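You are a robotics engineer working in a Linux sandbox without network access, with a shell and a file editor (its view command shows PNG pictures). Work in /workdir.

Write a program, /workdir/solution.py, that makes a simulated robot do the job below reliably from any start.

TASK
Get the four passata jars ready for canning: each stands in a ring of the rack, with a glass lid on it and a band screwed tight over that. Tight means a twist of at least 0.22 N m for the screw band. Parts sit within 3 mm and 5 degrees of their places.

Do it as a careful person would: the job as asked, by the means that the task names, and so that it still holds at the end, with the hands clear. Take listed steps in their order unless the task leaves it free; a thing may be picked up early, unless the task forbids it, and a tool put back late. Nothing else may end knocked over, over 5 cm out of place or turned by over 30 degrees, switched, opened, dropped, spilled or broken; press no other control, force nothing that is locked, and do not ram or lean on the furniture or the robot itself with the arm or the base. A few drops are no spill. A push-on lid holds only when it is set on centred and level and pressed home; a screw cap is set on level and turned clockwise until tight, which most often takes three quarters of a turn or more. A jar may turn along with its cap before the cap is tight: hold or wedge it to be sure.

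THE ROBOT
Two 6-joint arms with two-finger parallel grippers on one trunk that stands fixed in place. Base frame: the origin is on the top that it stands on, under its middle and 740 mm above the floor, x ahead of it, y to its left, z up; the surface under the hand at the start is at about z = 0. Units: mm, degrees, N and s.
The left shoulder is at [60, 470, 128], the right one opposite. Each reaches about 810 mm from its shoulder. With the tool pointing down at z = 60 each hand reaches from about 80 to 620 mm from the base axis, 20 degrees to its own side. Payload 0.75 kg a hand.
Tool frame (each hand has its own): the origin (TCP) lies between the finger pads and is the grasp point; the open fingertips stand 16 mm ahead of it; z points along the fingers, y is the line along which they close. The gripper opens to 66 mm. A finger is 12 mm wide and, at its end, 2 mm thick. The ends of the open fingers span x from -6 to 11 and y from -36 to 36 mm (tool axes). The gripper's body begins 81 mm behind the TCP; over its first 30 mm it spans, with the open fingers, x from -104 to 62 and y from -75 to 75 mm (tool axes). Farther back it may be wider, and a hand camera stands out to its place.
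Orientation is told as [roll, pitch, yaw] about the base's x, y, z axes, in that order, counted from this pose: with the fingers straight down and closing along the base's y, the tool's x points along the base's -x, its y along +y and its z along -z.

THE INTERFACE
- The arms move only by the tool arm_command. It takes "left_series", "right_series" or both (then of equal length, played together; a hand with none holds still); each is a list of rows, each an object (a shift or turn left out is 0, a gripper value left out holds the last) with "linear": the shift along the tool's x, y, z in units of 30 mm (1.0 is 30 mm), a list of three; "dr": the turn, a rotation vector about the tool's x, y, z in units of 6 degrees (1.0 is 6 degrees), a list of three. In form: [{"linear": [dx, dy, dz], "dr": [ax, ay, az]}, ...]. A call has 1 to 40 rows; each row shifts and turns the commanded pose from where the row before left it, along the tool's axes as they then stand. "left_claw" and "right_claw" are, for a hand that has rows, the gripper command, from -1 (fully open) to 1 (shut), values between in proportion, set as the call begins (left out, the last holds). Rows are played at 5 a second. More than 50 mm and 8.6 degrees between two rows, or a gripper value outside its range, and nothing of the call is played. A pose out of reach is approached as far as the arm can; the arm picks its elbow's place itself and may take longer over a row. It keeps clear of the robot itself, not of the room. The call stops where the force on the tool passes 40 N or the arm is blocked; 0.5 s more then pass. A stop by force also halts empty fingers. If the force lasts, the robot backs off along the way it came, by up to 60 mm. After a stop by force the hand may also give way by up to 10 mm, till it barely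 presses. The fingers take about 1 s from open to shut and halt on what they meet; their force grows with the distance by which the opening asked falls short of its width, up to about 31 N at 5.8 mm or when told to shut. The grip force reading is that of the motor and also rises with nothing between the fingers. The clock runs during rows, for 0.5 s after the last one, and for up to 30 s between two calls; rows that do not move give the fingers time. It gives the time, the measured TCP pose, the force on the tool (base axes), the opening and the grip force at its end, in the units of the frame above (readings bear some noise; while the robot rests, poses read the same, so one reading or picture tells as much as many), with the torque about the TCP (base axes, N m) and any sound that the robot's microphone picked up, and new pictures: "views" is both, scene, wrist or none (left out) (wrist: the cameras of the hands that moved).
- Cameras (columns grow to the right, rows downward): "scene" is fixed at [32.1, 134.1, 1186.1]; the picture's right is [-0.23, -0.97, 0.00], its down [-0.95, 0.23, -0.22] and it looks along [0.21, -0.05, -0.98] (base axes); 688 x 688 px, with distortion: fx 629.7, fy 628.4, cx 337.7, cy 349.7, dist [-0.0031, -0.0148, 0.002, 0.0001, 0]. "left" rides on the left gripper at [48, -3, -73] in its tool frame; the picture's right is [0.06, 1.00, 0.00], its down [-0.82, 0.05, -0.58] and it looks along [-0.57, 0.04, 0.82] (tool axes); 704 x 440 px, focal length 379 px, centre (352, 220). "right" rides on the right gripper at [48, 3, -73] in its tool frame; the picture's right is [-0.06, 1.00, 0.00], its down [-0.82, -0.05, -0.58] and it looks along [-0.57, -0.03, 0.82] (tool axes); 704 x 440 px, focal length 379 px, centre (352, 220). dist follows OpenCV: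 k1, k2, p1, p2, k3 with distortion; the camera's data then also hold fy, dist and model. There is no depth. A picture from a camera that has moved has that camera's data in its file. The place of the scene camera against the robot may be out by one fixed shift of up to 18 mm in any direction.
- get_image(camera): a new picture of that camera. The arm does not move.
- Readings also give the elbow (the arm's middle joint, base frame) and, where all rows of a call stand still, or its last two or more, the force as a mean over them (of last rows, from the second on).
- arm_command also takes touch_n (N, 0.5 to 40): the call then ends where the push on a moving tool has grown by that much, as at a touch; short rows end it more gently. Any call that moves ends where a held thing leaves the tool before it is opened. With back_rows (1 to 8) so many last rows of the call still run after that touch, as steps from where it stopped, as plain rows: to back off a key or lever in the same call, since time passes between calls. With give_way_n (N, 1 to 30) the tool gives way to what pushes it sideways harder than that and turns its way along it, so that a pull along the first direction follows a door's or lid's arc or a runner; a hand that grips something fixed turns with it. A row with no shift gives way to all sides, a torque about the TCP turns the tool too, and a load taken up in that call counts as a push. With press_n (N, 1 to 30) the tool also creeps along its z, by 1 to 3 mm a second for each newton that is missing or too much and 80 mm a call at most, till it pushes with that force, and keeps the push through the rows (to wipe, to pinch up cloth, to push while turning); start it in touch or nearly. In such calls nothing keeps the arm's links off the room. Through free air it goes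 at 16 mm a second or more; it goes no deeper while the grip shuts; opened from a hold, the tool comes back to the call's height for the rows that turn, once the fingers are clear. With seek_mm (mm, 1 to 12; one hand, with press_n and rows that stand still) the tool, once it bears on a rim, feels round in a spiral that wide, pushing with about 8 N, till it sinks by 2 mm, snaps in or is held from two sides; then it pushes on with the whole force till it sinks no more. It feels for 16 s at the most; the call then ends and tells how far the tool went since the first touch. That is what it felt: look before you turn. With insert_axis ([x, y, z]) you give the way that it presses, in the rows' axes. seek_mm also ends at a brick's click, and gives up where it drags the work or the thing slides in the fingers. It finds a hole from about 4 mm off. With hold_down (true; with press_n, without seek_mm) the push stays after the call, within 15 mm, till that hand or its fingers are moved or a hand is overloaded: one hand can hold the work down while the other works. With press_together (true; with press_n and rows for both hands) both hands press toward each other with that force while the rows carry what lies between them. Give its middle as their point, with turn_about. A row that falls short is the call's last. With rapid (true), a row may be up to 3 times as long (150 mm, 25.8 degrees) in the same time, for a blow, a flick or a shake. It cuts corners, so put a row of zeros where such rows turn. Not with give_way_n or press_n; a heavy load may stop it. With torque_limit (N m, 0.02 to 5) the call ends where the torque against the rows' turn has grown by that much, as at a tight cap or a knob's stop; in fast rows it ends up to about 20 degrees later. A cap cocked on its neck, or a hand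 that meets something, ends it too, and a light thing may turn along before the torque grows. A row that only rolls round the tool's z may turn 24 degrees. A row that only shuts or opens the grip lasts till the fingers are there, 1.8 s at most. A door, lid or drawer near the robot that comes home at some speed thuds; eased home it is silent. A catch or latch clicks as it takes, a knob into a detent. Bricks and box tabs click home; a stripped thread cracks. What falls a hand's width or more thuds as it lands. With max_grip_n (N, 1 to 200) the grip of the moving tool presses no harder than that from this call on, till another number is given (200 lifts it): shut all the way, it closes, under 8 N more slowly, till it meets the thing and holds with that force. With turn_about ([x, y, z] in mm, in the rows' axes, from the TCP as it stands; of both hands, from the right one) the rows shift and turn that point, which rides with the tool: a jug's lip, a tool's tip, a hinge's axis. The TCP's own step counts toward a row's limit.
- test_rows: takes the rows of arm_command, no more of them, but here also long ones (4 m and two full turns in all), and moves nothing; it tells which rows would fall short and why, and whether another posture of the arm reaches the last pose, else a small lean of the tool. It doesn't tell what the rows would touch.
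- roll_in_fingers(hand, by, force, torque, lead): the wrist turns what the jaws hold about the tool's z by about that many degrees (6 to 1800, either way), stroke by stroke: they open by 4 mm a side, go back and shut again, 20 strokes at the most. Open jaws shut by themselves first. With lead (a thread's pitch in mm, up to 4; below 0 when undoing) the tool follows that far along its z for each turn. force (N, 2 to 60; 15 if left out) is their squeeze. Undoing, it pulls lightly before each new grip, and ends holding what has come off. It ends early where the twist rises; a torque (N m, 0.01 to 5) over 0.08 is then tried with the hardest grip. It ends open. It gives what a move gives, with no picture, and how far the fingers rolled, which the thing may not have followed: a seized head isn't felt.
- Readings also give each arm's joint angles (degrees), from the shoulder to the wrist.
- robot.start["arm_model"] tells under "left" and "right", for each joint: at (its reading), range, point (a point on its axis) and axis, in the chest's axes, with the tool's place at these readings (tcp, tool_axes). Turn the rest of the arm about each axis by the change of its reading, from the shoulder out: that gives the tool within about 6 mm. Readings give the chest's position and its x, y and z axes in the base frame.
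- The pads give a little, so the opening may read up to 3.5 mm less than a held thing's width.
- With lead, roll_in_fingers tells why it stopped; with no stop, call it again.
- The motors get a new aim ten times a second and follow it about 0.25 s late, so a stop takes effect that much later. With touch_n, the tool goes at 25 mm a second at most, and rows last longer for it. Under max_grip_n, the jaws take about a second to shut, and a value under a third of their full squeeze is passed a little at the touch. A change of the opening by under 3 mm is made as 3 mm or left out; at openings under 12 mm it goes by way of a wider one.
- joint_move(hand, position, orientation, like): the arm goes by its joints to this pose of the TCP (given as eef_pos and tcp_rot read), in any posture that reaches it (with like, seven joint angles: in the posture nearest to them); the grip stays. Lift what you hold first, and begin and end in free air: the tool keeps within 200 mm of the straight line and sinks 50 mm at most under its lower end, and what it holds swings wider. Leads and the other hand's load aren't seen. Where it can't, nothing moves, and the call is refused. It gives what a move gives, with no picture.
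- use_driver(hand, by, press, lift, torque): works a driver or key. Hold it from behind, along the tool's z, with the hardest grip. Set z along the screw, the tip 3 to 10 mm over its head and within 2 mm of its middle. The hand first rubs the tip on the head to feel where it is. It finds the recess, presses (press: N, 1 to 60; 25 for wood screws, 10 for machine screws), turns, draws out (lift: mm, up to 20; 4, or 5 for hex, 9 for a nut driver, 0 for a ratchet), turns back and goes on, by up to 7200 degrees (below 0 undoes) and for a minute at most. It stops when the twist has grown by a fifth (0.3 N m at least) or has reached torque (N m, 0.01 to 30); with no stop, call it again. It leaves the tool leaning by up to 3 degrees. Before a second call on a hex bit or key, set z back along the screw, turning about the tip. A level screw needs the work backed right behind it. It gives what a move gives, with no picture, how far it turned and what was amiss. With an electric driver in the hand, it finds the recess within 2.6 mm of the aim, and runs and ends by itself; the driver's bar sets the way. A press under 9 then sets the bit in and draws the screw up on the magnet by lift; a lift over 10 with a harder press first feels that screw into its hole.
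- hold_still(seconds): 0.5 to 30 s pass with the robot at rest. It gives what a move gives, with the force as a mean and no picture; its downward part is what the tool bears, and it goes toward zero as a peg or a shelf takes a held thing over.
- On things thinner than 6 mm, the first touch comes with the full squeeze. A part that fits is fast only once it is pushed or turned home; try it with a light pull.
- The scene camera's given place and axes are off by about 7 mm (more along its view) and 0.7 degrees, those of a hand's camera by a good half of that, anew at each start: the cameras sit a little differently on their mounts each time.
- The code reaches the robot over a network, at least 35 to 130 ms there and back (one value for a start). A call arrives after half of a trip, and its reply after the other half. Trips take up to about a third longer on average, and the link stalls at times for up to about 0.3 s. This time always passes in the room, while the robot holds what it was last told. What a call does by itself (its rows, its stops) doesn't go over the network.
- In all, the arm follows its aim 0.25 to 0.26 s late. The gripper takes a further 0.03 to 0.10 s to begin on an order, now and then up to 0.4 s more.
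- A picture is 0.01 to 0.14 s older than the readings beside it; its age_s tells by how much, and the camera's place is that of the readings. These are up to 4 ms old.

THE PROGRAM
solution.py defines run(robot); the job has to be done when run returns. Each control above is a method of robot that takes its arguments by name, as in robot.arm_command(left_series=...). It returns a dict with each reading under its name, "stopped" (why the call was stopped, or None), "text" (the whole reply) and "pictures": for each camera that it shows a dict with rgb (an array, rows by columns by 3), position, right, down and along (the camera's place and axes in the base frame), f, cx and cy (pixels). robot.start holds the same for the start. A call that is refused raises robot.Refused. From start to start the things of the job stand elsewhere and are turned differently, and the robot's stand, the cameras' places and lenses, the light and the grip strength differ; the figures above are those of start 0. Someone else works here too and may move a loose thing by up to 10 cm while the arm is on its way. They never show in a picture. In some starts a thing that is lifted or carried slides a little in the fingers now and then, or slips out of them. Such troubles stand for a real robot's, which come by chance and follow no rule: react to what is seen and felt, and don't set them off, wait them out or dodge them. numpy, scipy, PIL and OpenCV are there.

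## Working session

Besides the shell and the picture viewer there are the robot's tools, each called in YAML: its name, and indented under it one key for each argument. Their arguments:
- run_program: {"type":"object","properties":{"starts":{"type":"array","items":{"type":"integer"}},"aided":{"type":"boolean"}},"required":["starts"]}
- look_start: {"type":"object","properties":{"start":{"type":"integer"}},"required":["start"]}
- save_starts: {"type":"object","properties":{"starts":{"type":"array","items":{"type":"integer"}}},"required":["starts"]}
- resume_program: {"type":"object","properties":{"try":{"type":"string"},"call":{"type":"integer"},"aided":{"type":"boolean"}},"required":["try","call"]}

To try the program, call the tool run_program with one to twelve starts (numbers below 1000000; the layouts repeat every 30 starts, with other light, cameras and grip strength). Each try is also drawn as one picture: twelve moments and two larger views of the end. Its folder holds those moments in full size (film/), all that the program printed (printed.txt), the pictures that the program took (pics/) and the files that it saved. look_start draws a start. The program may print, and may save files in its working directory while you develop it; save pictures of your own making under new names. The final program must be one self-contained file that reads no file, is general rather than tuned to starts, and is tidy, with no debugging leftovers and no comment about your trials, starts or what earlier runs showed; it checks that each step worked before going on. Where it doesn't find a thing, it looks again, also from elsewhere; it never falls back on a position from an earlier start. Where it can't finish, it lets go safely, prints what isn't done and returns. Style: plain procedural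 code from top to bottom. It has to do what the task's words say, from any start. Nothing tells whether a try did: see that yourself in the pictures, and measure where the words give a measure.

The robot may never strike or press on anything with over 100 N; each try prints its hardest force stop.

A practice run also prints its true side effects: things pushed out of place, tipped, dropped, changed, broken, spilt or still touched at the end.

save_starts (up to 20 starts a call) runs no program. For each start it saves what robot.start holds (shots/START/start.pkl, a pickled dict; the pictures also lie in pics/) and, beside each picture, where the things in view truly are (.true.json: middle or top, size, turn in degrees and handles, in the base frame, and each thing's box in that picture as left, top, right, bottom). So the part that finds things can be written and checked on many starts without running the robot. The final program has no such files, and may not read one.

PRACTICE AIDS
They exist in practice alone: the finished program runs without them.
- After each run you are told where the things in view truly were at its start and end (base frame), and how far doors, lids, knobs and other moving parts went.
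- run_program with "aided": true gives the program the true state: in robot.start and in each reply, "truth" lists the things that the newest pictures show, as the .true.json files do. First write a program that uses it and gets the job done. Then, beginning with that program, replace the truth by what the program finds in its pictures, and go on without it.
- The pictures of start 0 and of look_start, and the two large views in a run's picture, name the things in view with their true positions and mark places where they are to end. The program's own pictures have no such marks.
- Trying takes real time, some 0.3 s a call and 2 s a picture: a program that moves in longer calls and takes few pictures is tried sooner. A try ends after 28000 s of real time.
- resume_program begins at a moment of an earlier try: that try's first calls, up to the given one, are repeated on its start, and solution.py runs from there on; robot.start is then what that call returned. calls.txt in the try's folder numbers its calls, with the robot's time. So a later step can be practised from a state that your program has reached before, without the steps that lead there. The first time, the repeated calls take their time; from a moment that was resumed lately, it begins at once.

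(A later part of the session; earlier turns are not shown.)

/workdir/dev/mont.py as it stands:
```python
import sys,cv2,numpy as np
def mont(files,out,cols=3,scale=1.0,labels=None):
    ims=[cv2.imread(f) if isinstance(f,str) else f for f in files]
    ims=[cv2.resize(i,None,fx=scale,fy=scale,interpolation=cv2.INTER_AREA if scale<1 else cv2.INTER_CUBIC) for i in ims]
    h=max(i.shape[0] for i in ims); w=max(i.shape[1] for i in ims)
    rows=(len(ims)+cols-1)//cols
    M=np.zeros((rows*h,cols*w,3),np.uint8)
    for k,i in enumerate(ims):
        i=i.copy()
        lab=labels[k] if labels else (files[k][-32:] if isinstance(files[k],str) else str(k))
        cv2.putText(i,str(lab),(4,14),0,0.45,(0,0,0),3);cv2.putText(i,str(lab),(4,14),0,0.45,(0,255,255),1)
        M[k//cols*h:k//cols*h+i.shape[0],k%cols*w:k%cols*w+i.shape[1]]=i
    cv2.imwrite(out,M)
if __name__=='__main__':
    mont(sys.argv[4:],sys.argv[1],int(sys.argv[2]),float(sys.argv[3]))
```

View /workdir/view/a.png

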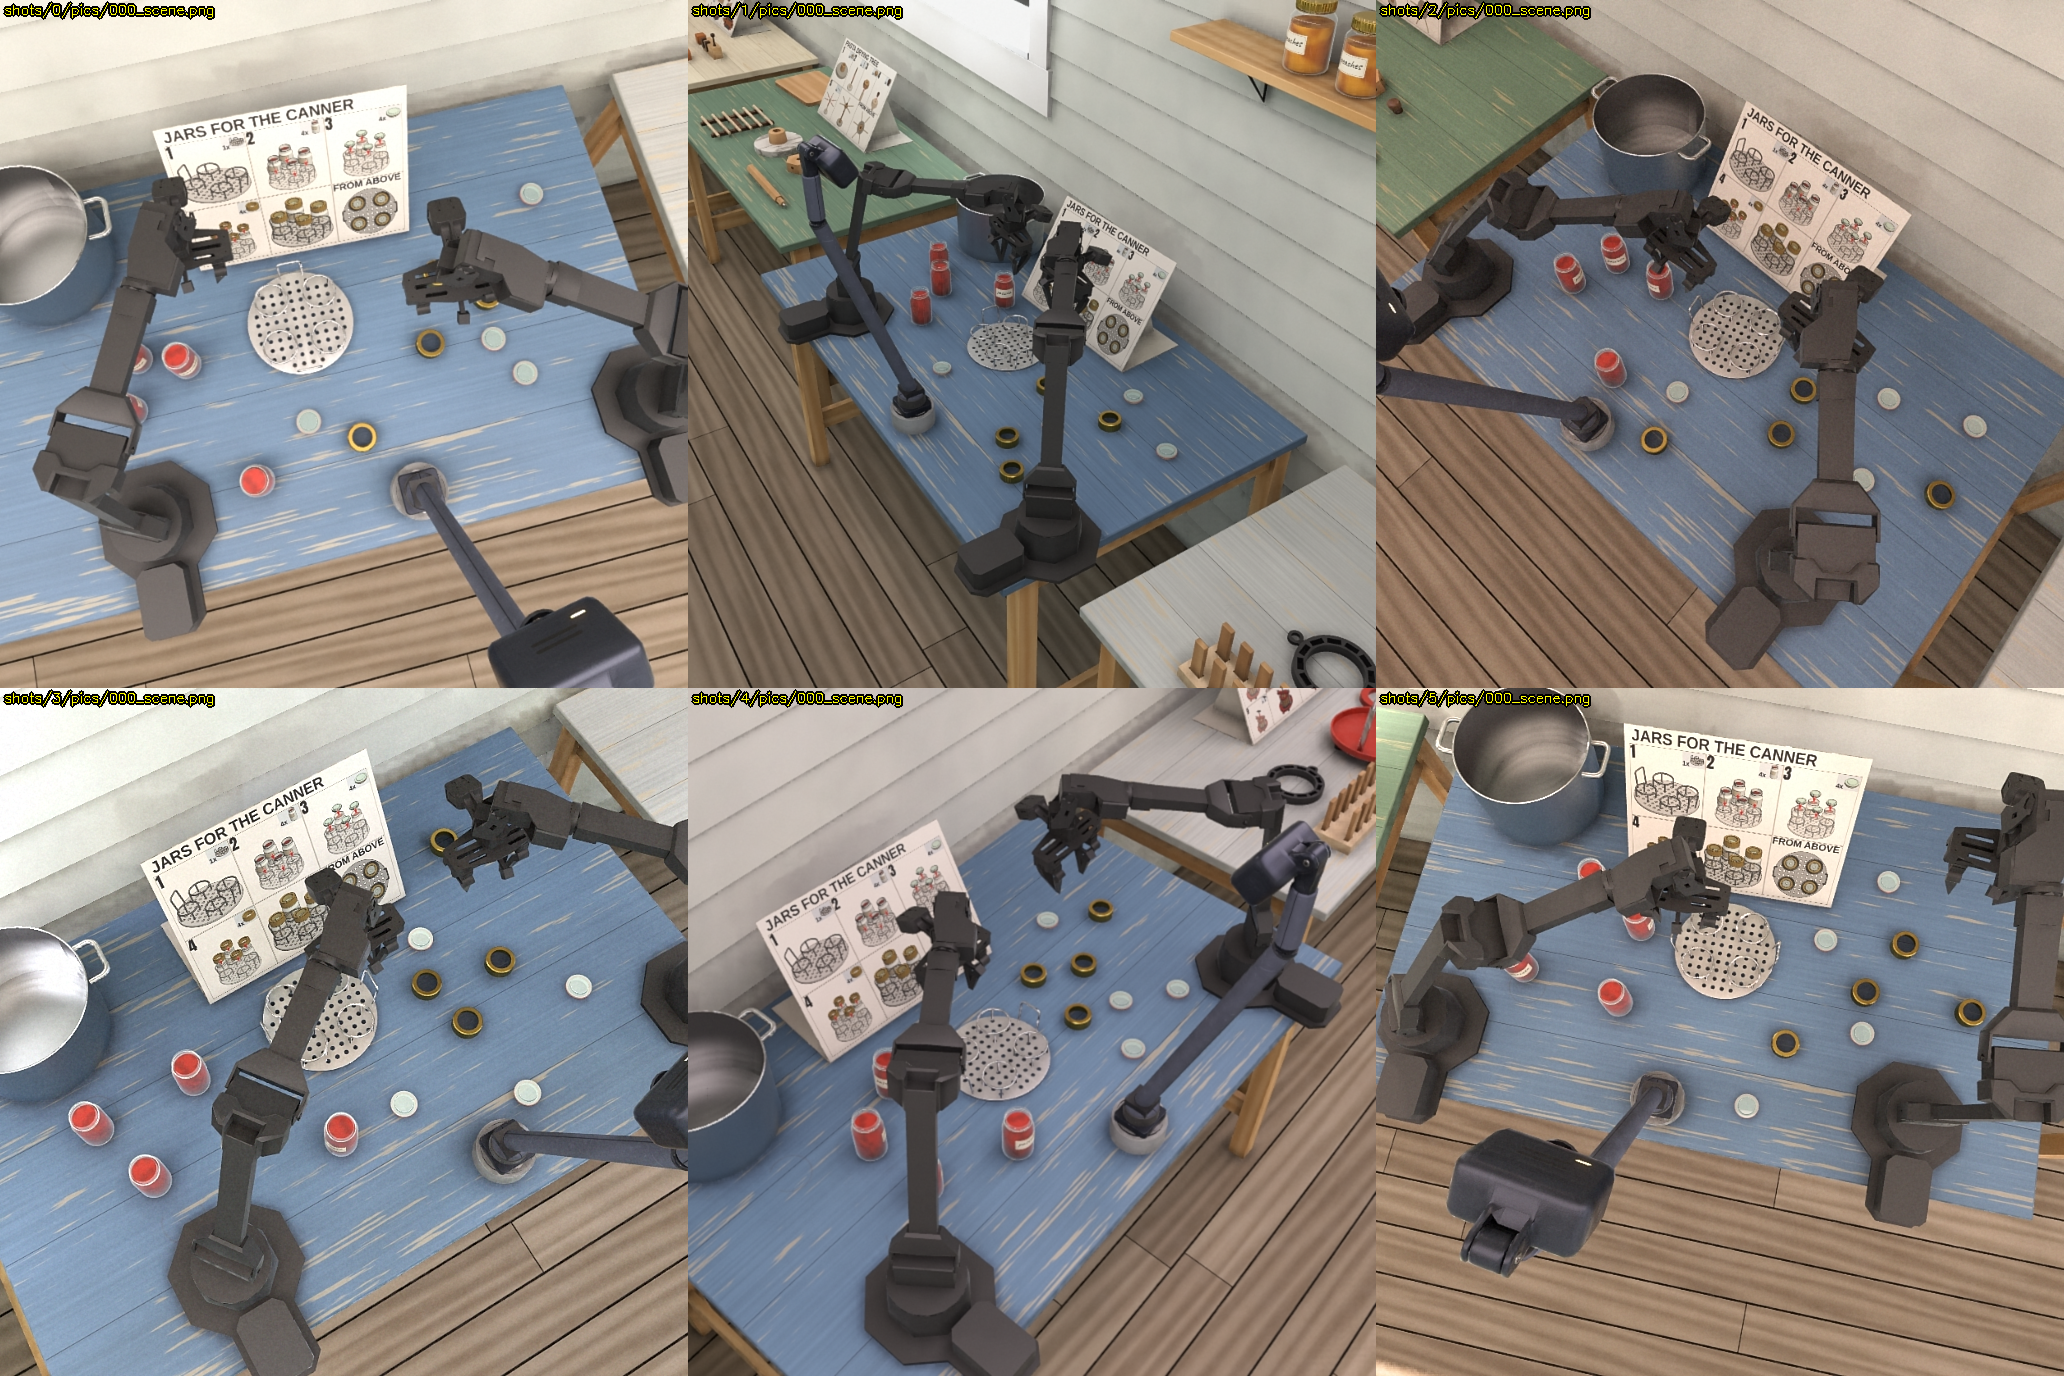

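View /workdir/view/b.png

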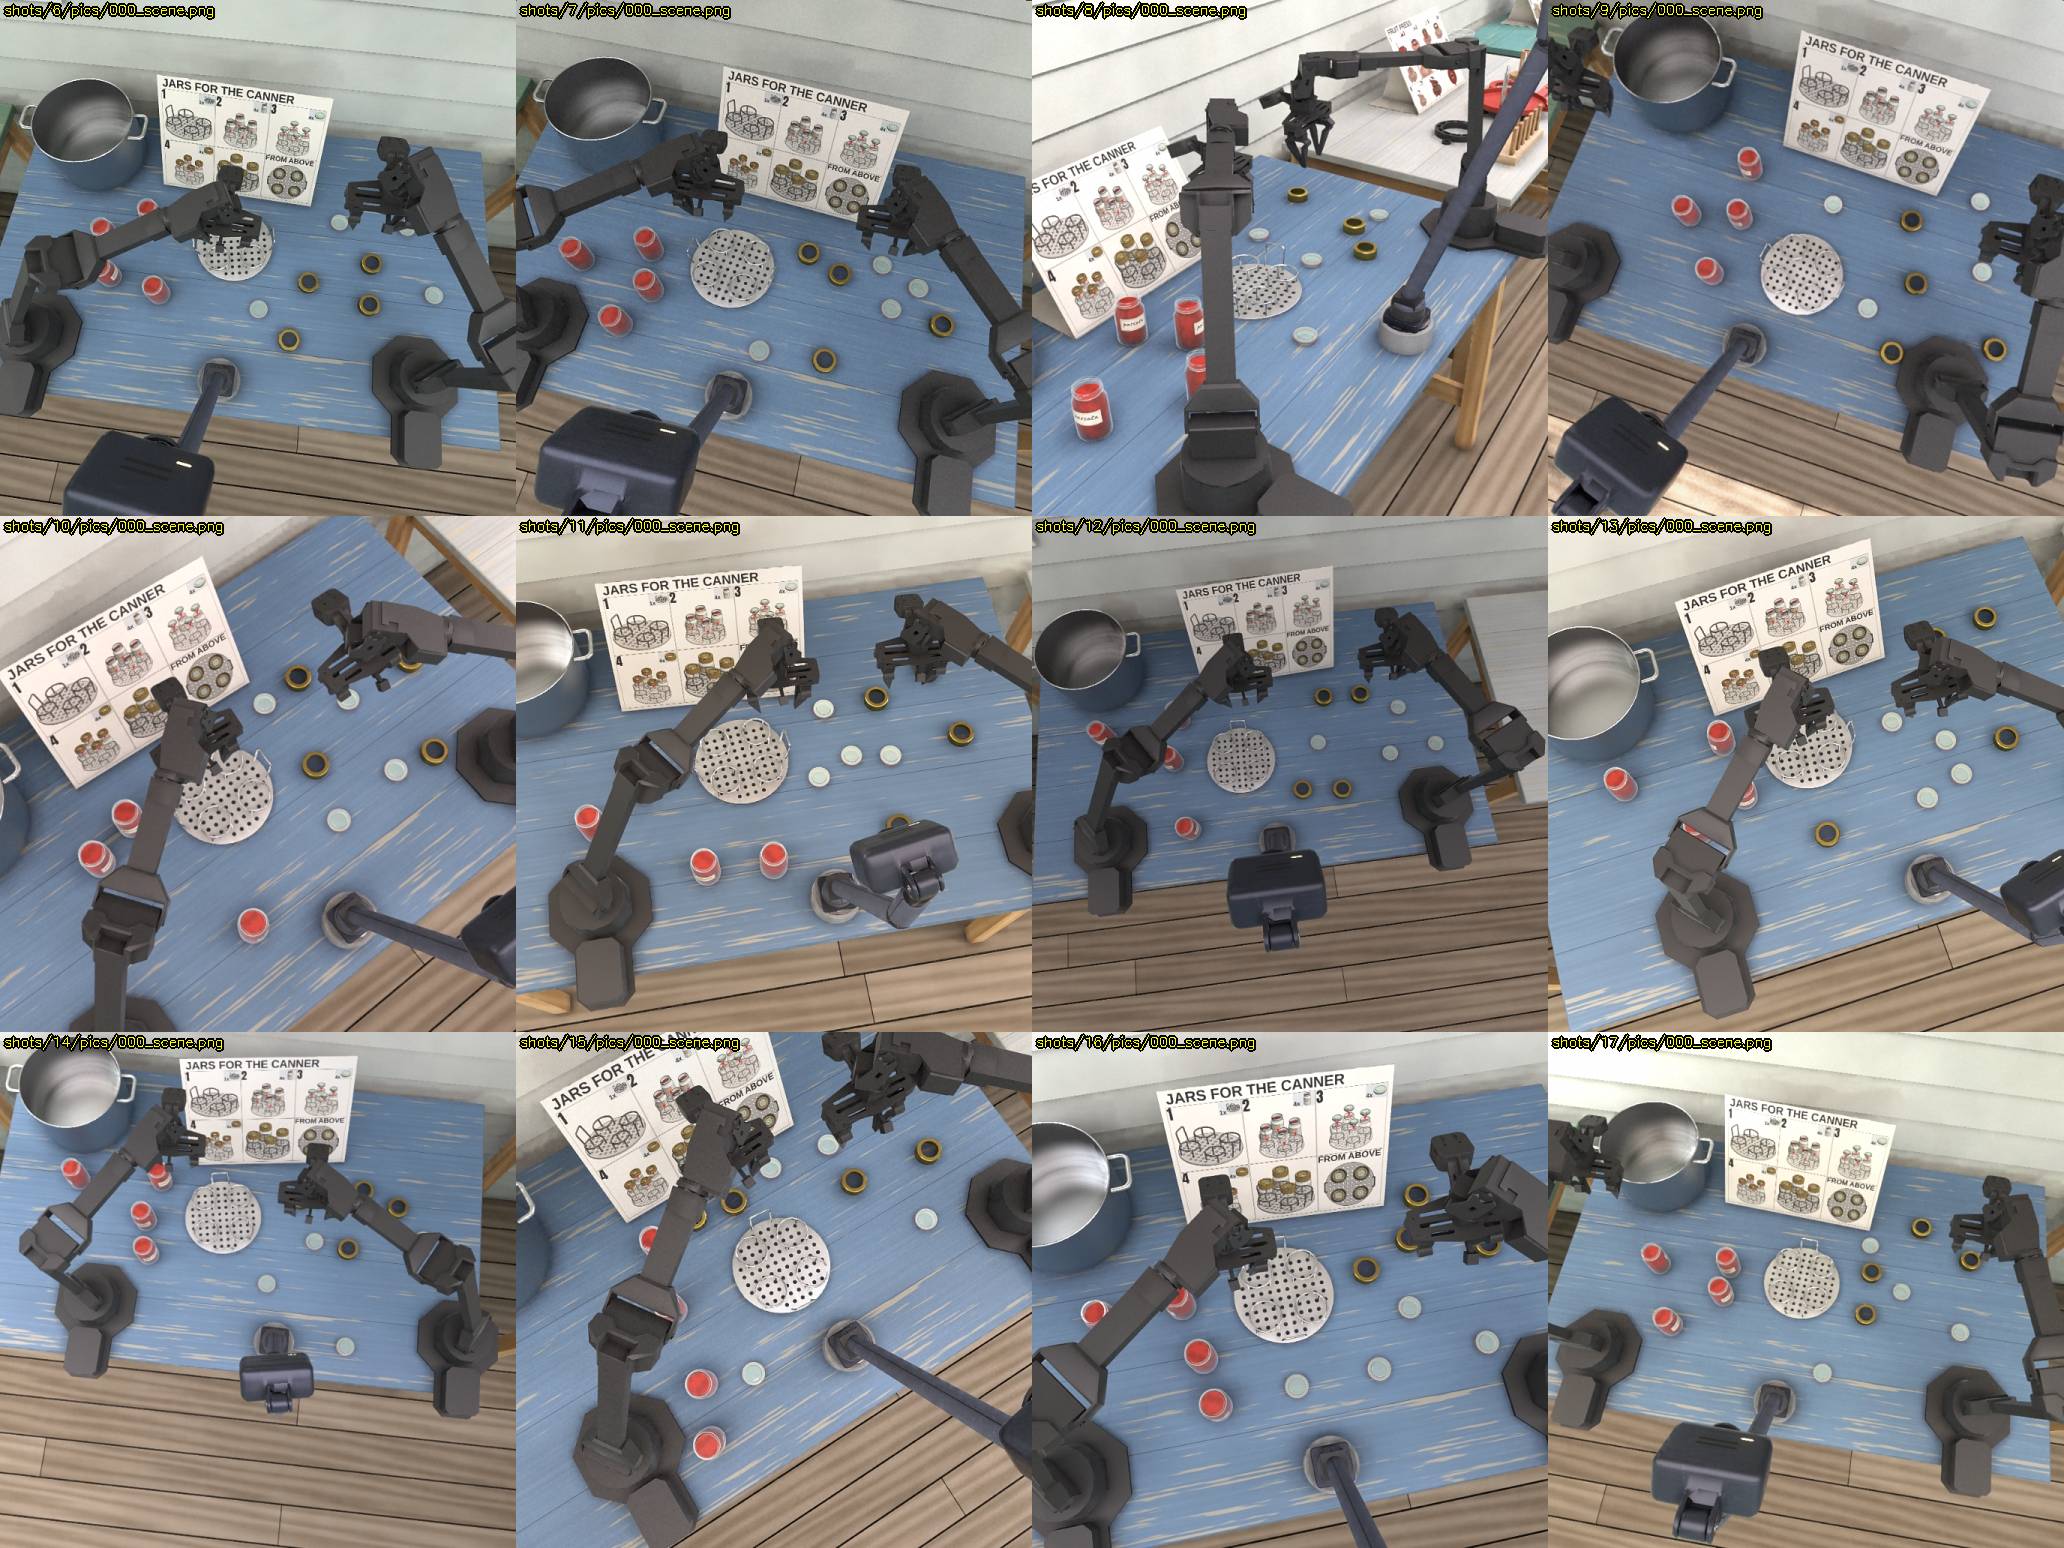

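View /workdir/view/c.png

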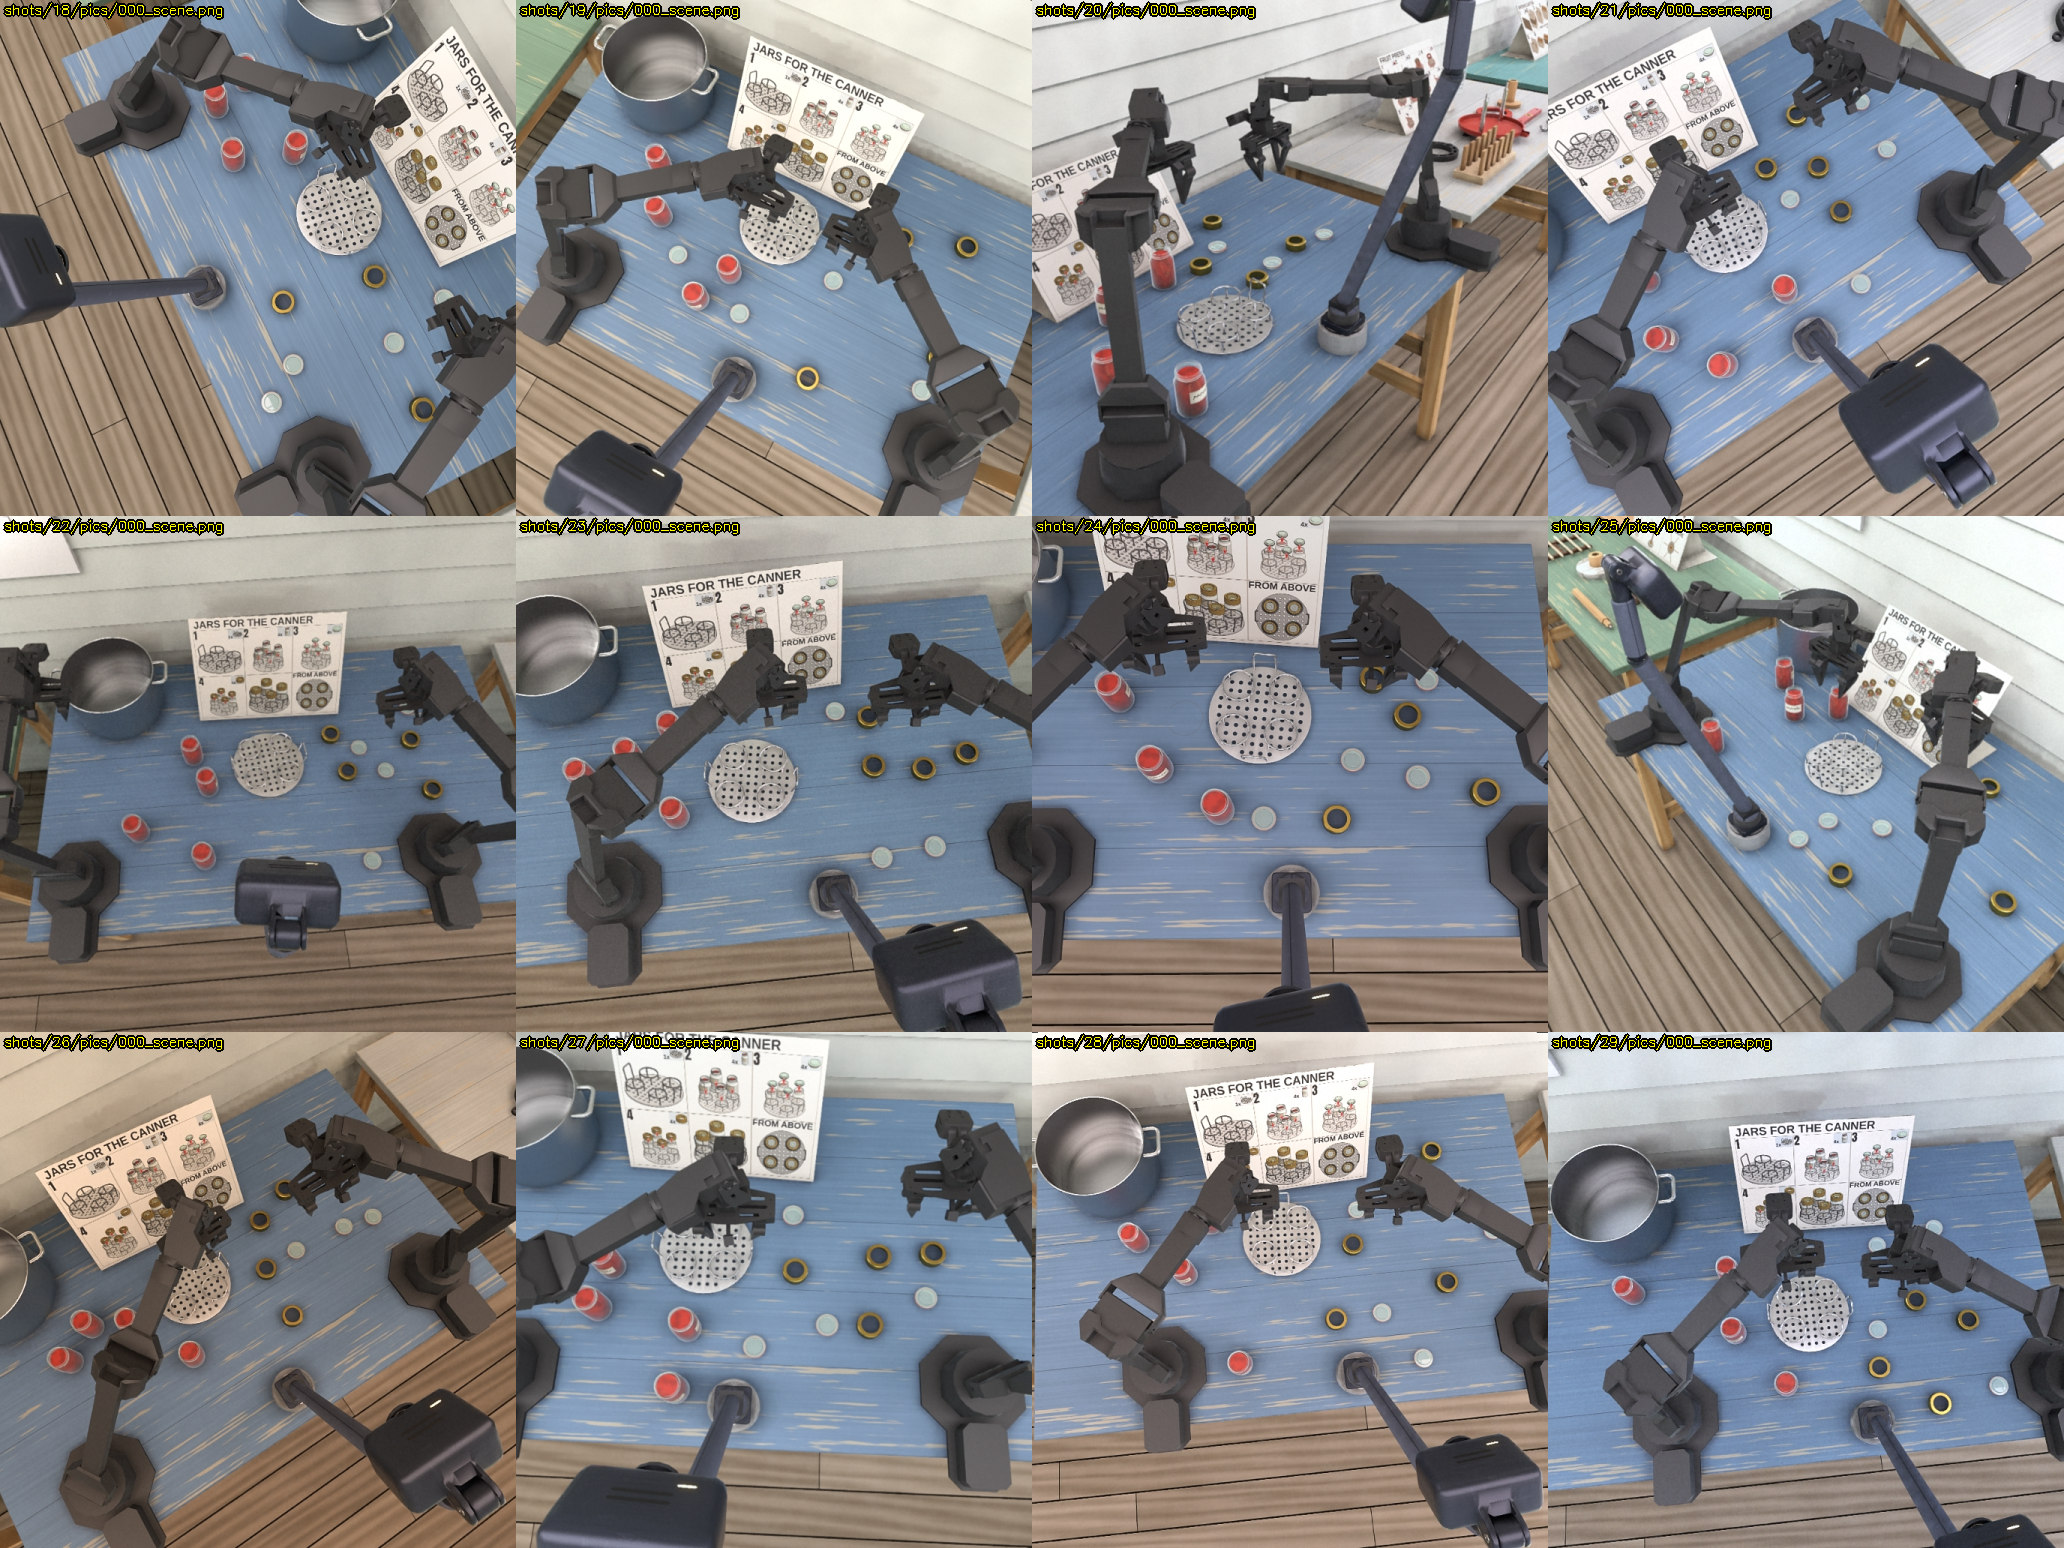

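```bash
cd /workdir; python3 - <<'E'
import cv2
i=cv2.imread('shots/16/pics/000_scene.png')[30:270,150:500]
cv2.imwrite('view/a.png',cv2.resize(i,None,fx=4,fy=4,interpolation=cv2.INTER_CUBIC))
E
python3 dev/mont.py view/b.png 3 1 shots/{2,5,6,10,19,27}/pics/000_left.png shots/{3,7,8}/pics/000_right.png
```

```text
(no output)
```

View /workdir/view/a.png

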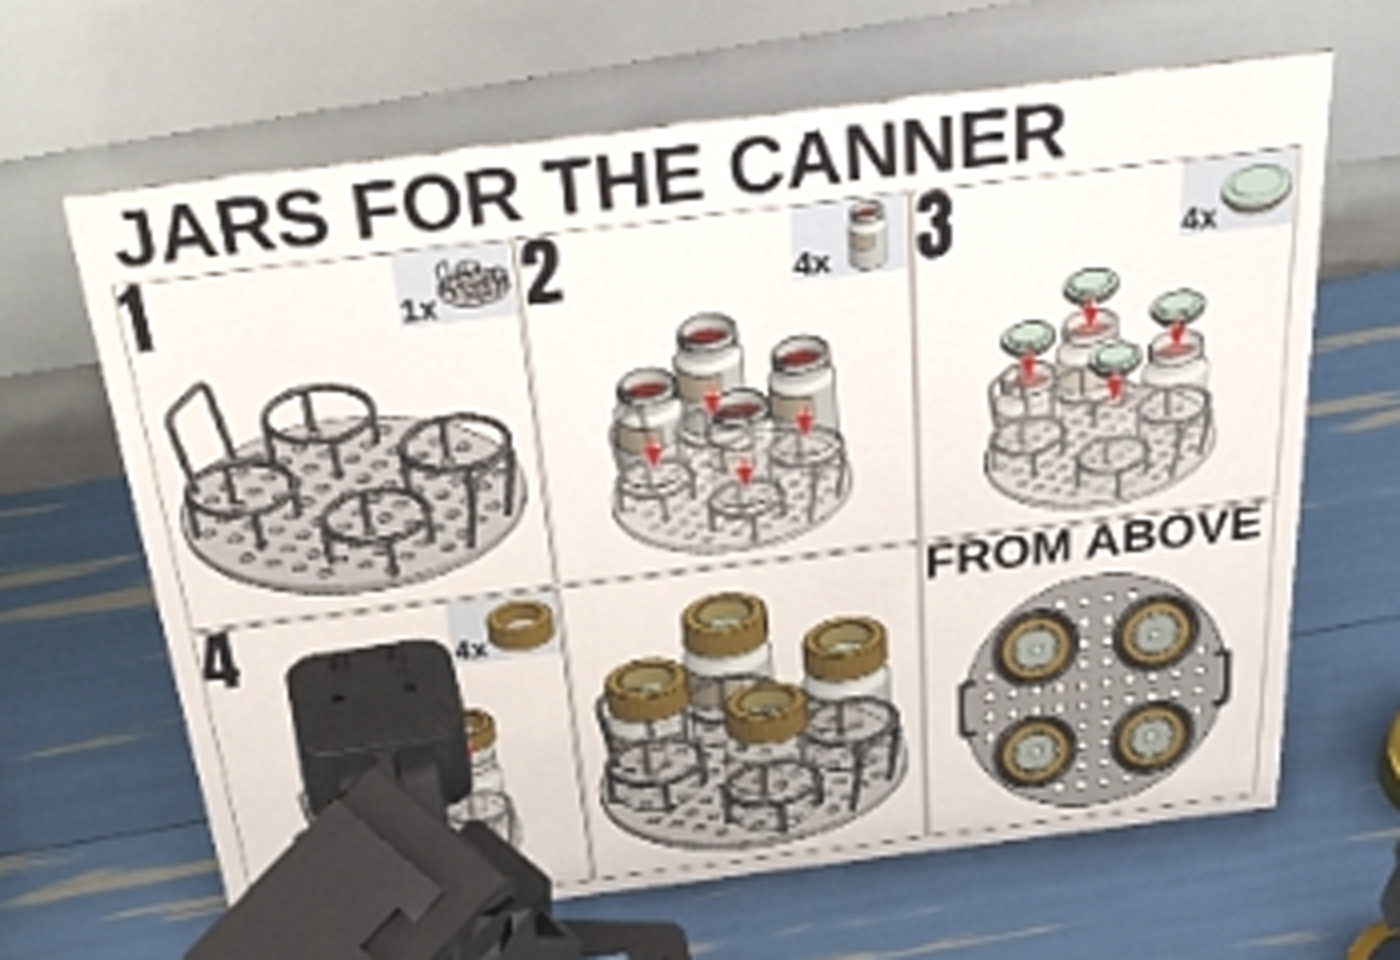

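View /workdir/view/b.png

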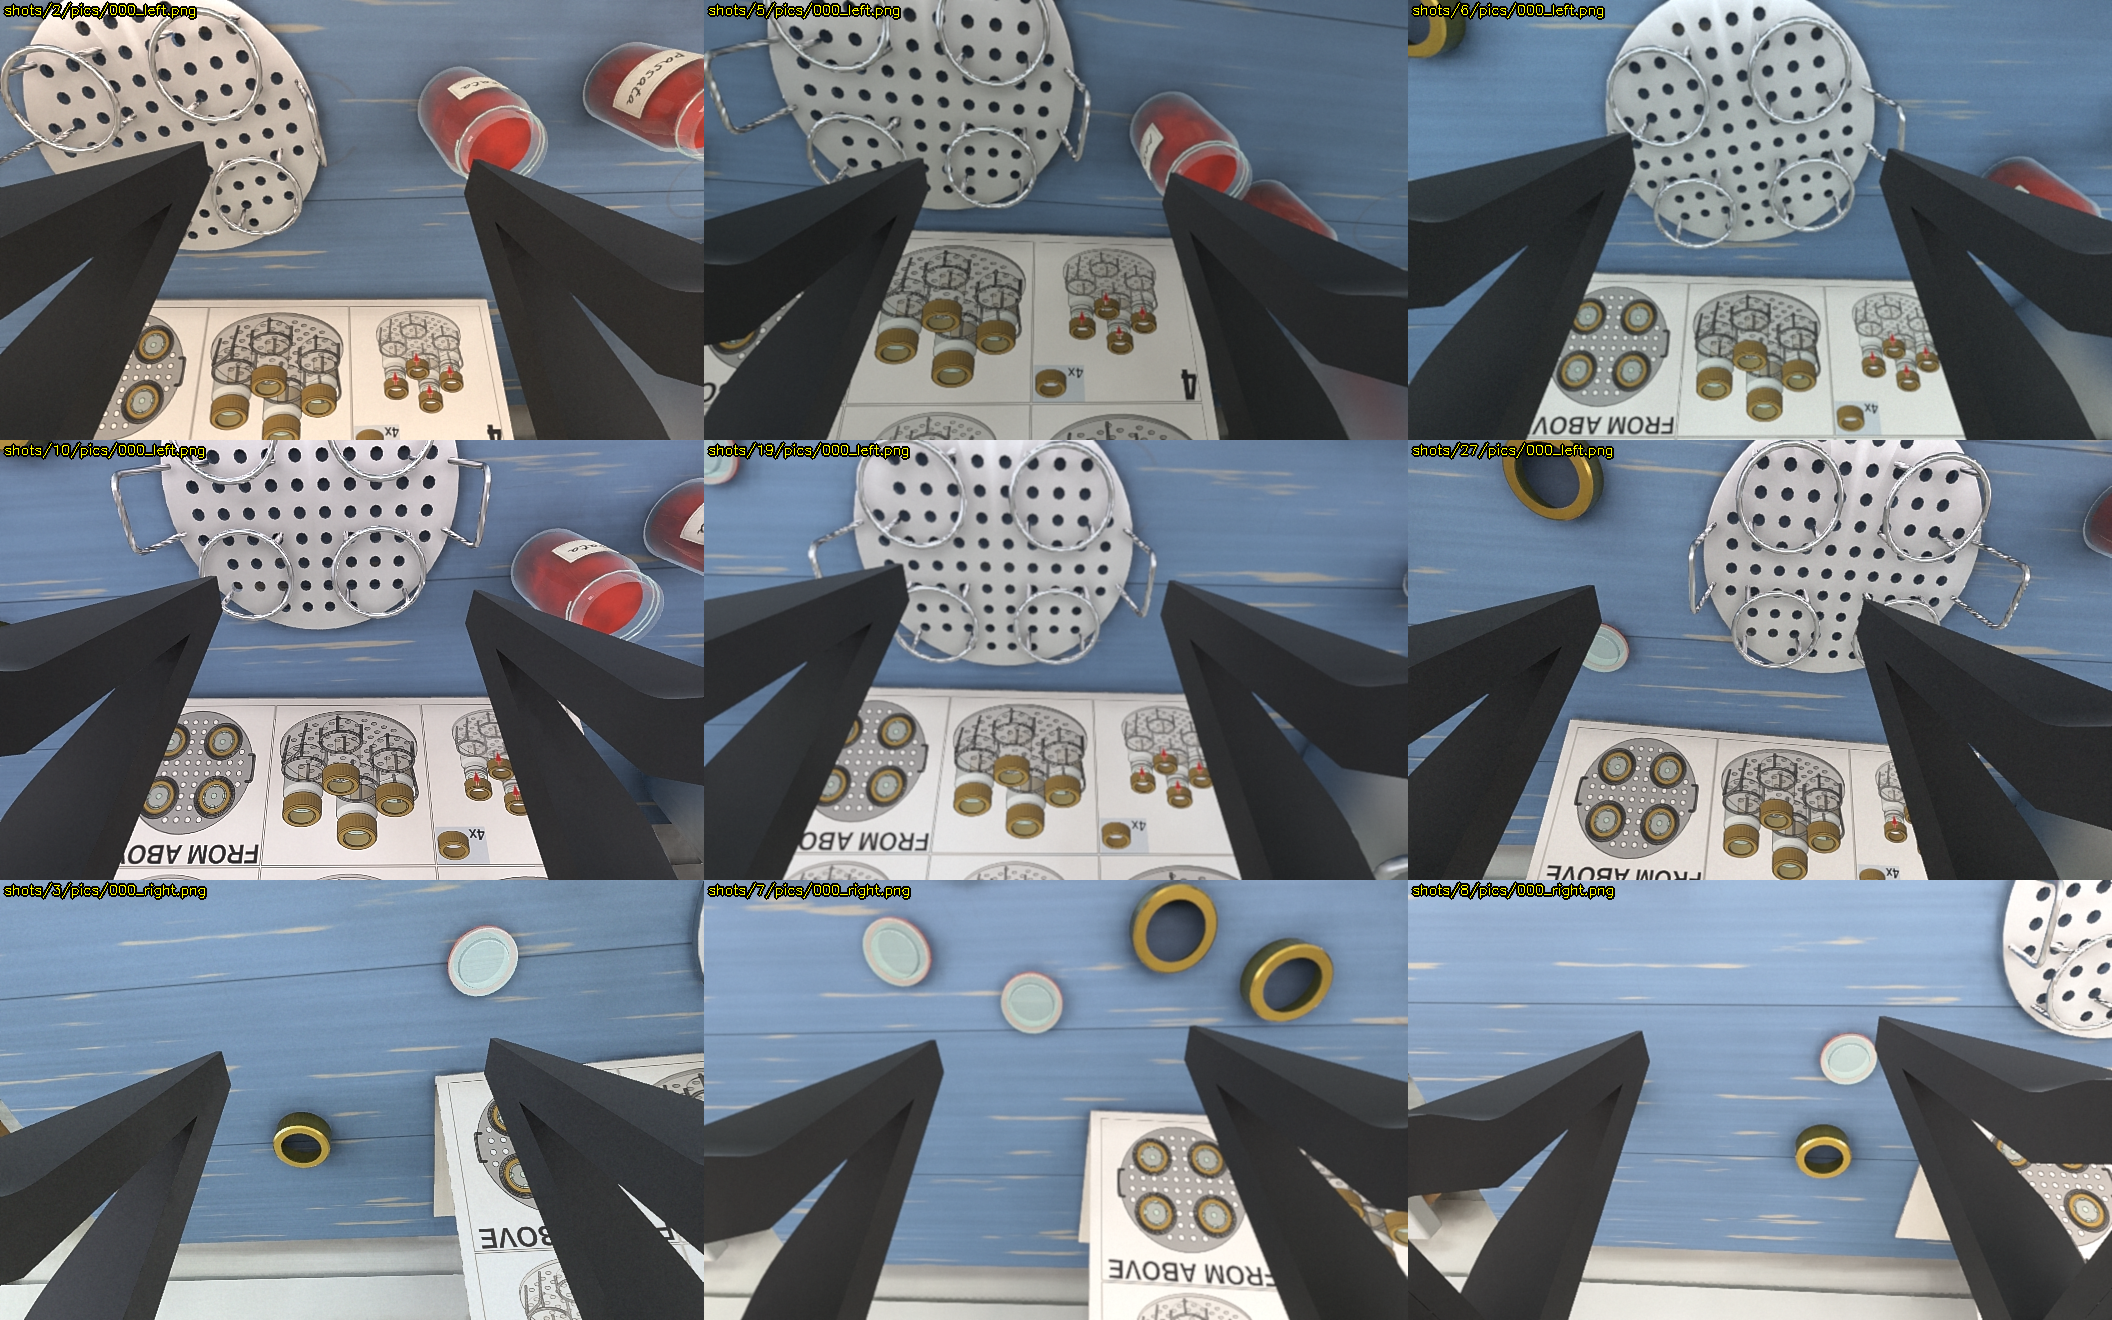

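```bash
cd /workdir; cat > dev/base0.py <<'E'
import numpy as np, pickle, time, cv2
from scipy.spatial.transform import Rotation as Rot
np.set_printoptions(precision=2,suppress=True,linewidth=160)
R0=np.diag([-1.,1,-1])
def rpy2R(a): return Rot.from_euler('xyz',a,degrees=True).as_matrix()@R0
def R2rpy(R): return Rot.from_matrix(R@R0).as_euler('xyz',degrees=True)
def pose(r,h): return np.array(r[h+'_eef_pos'],float),rpy2R(r[h+'_tcp_rot'])
LOG=[]
def rec(tag,r,**kw):
    d={k:v for k,v in r.items() if k not in('pictures',)}
    d['pictures']={c:{a:(cv2.imencode('.png',b[...,::-1])[1] if a=='rgb' else b) for a,b in p.items()} for c,p in (r.get('pictures') or {}).items()}
    d['tag']=tag; d.update(kw); LOG.append(d); return r
def dump(): pickle.dump(LOG,open('log.pkl','wb'))
def rows_to(p0,Ra,p1,Rb,step=25.,ang=7.,n=None):
    rv=Rot.from_matrix(Ra.T@Rb).as_rotvec(degrees=True)
    if n is None: n=int(max(1,np.ceil(np.linalg.norm(p1-p0)/step),np.ceil(np.linalg.norm(rv)/ang)))
    rows=[];R=Ra
    for i in range(n):
        rows.append({'linear':list(map(float,R.T@(p1-p0)/n/30)),'dr':list(map(float,rv/n/6))})
        R=R@Rot.from_rotvec(rv/n,degrees=True).as_matrix()
    return rows
Z={'linear':[0,0,0],'dr':[0,0,0]}
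def show(tag,r,h):
    print(tag,'t',r['time'],r[h+'_eef_pos'],r[h+'_tcp_rot'],'F',r[h+'_contact_force'],'T',r[h+'_ft_torque'],'q',r[h+'_joint angles'],'gap',r[h+'_finger_gap'],r[h+'_finger_force'],r['stopped'])
E
cat dev/base0.py > solution.py; cat >> solution.py <<'E'
def run(robot):
    r=rec('start',robot.start)
    print([k for k in r.keys()])
    print([a for a in dir(robot) if not a.startswith('_')])
    h='left'
    def cmd(tag,rows,**kw):
        r=rec(tag,robot.arm_command(**{h+'_series':rows},**kw)); show(tag,r,h); return r
    show('s',r,h)
    r=cmd('zero',[Z]*3); print(r['text'])
    r=cmd('zero',[Z]*3)
    for i in range(5): r=cmd('y-1',[{'linear':[0,-1/30,0]}])
    for i in range(5): r=cmd('y+1',[{'linear':[0,1/30,0]}])
    for i in range(5): r=cmd('x+1',[{'linear':[1/30,0,0]}])
    for i in range(5): r=cmd('x-1',[{'linear':[-1/30,0,0]}])
    for i in range(5): r=cmd('z-1',[{'linear':[0,0,-1/30]}])
    for i in range(5): r=cmd('z+1',[{'linear':[0,0,1/30]}])
    r=cmd('x+100',[{'linear':[20/30,0,0]}]*5)
    r=cmd('zero',[Z]*3)
    r=cmd('zero',[Z]*3)
    r=cmd('x-100',[{'linear':[-20/30,0,0]}]*5)
    r=cmd('zero',[Z]*3)
    r=cmd('zero',[Z]*3)
    r=rec('jm',robot.joint_move(hand='right',position=[250,-400,250],orientation=[0,0,0])); show('jm',r,'right'); print(r['text'])
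    r=rec('jm',robot.joint_move(hand='left',position=[330,150,220],orientation=[0,0,0])); show('jm',r,'left')
    r=cmd('zero',[Z]*3,views='both')
    for i in range(3): r=cmd('zero',[Z]*3)
    t=robot.test_rows(left_series=[{'linear':[0,-10,0]}]); print(t)
    for p,o in [([350,140,150],[0,20,0]),([350,140,150],[0,20,-50]),([350,140,150],[0,20,-100]),([350,140,150],[0,20,40]),([350,140,100],[0,0,0]),([330,140,100],[0,0,-50]),([330,140,120],[0,-20,-50]),([300,160,120],[0,-40,-50])]:
        r=rec('jm',robot.joint_move(hand='left',position=p,orientation=o),cmd=(p,o)); show('jm %s %s'%(p,o),r,'left')
        r=cmd('zero',[Z]*2,views='wrist')
    print(r['truth'] if 'truth' in r else None)
    dump()
E
```

```text
(no output)
```

run_program:
  starts: [0]
  aided: true

```text
start 0: the program ran to its end; ended at 62 s after 61 calls; force stops 0; side effects: none; picture: runs/003_start0/film.png
truly, at the start (base frame, mm): canning rack middle [361.0, 135.0, 31.0], turned 178.0 degrees; passata jar middle [86.0, 275.0, 48.0], turned 53.0 degrees; glass lid middle [170.0, 164.0, 8.0], turned 170.0 degrees; passata jar middle [267.0, 479.0, 48.0], turned 45.0 degrees; glass lid middle [240.0, -216.0, 8.0], turned -88.0 degrees; passata jar middle [332.0, 365.0, 48.0], turned -52.0 degrees; glass lid middle [509.0, -377.0, 8.0], turned 156.0 degrees; passata jar middle [363.0, 453.0, 48.0], turned -83.0 degrees; glass lid middle [162.0, -254.0, 8.0], turned 100.0 degrees; screw band middle [118.0, 75.0, 11.0], turned -16.0 degrees; screw band middle [391.0, -145.0, 11.0], turned -100.0 degrees; screw band middle [259.0, -95.0, 11.0], turned 44.0 degrees; screw band middle [325.0, -227.0, 11.0], turned -65.0 degrees; canner load leaflet middle [597.0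, 88.0, 133.0], turned -92.0 degrees; canner pot middle [595.0, 585.0, 80.0], turned -90.0 degrees
truly, at the end (base frame, mm): canning rack middle [361.0, 135.0, 31.0], turned 178.0 degrees; passata jar middle [86.0, 275.0, 48.0], turned 53.0 degrees; glass lid middle [170.0, 164.0, 8.0], turned 170.0 degrees; passata jar middle [267.0, 479.0, 48.0], turned 45.0 degrees; glass lid middle [240.0, -216.0, 8.0], turned -88.0 degrees; passata jar middle [332.0, 365.0, 48.0], turned -52.0 degrees; glass lid middle [509.0, -377.0, 8.0], turned 156.0 degrees; passata jar middle [363.0, 453.0, 48.0], turned -83.0 degrees; glass lid middle [162.0, -254.0, 8.0], turned 100.0 degrees; screw band middle [118.0, 75.0, 11.0], turned -16.0 degrees; screw band middle [391.0, -145.0, 11.0], turned -100.0 degrees; screw band middle [259.0, -95.0, 11.0], turned 44.0 degrees; screw band middle [325.0, -227.0, 11.0], turned -65.0 degrees; canner load leaflet middle [597.0, 88.0, 133.0], turned -92.0 degrees
-0.03, -0.01, -0.01] q [50.7, 5.8, 0.0, 108.3, -0.6, 47.9, 1.4] gap 66.0 0.0 None
zero t 59.2 [330.1, 142.1, 108.0] [0.1, -18.1, -49.6] F [1.3, -2.2, 0.8] T [0.02, 0.04, 0.02] q [50.7, 5.7, 0.0, 108.4, -0.6, 47.8, 1.4] gap 66.0 0.0 None
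jm [300, 160, 120] [0, -40, -50] t 60.6 [300.3, 162.3, 111.0] [0.3, -38.3, -49.7] F [1.4, -1.2, -0.8] T [0.05, 0.01, 0.05] q [53.2, -8.1, 0.0, 131.6, -7.7, 18.5, 10.0] gap 66.0 0.1 None
zero t 61.6 [299.7, 162.4, 110.8] [0.0, -38.3, -49.6] F [0.6, -0.8, -0.2] T [0.07, 0.05, -0.01] q [53.2, -8.1, 0.0, 131.7, -7.2, 18.3, 9.7] gap 66.0 0.0 None
[{'name': 'canning rack', 'centre': [361.0, 135.0, 31.0], 'size': [212.0, 204.0, 63.0], 'yaw': 178.0, 'tilt': 0, 'foot_top_z': [0.0, 63.0]}, {'name': 'passata jar', 'centre': [86.0, 275.0, 48.0], 'size': [56.0, 56.0, 95.0], 'yaw': 53.0, 'tilt': 0, 'foot_top_z': [0.0, 95.0]}, {'name': 'glass lid', 'centre': [170.0, 164.0, 8.0], 'size': [46.0, 46.0, 16.0], 'yaw': 170.0, 'tilt': 0, 'foot_top_z': [0.0, 16.0]}, {'name': 'passata jar', 'centre': [267.0, 479.0, 48.0], 'size': [56.0, 56.0, 95.0], 'yaw': 45.0, 'tilt': 0, 'foot_top_z': [0.0, 95.0]}, {'name': 'glass lid', 'centre': [240.0, -216.0, 8.0], 'size': [46.0, 46.0, 16.0], 'yaw': -88.0, 'tilt': 0, 'foot_top_z': [0.0, 16.0]}, {'name': 'passata jar', 'centre': [332.0, 365.0, 48.0], 'size': [56.0, 56.0, 95.0], 'yaw': -52.0, 'tilt': 0, 'foot_top_z': [0.0, 95.0]}, {'name': 'glass lid', 'centre': [509.0, -377.0, 8.0], 'size': [46.0, 46.0, 16.0], 'yaw': 156.0, 'tilt': 0, 'foot_top_z': [0.0, 16.0]}, {'name': 'passata jar', 'centre': [363.0, 453.0, 48.0], 'size': [56.0, 56.0, 95.0], 'yaw': -83.0, 'tilt': 0, 'foot_top_z': [0.0, 95.0]}, {'name': 'glass lid', 'centre': [162.0, -254.0, 8.0], 'size': [46.0, 46.0, 16.0], 'yaw': 100.0, 'tilt': 0, 'foot_top_z': [0.0, 16.0]}, {'name': 'screw band', 'centre': [118.0, 75.0, 11.0], 'size': [53.0, 53.0, 21.0], 'yaw': -16.0, 'tilt': 0, 'foot_top_z': [0.0, 21.0]}, {'name': 'screw band', 'centre': [391.0, -145.0, 11.0], 'size': [53.0, 53.0, 21.0], 'yaw': -100.0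, 'tilt': 0, 'foot_top_z': [0.0, 21.0]}, {'name': 'screw band', 'centre': [259.0, -95.0, 11.0], 'size': [53.0, 53.0, 21.0], 'yaw': 44.0, 'tilt': 0, 'foot_top_z': [0.0, 21.0]}, {'name': 'screw band', 'centre': [325.0, -227.0, 11.0], 'size': [53.0, 53.0, 21.0], 'yaw': -65.0, 'tilt': 0, 'foot_top_z': [0.0, 21.0]}, {'name': 'canner load leaflet', 'centre': [597.0, 88.0, 133.0], 'size': [420.0, 193.0, 265.0], 'yaw': -92.0, 'tilt': 0, 'foot_top_z': [0.0, 265.0]}]
```

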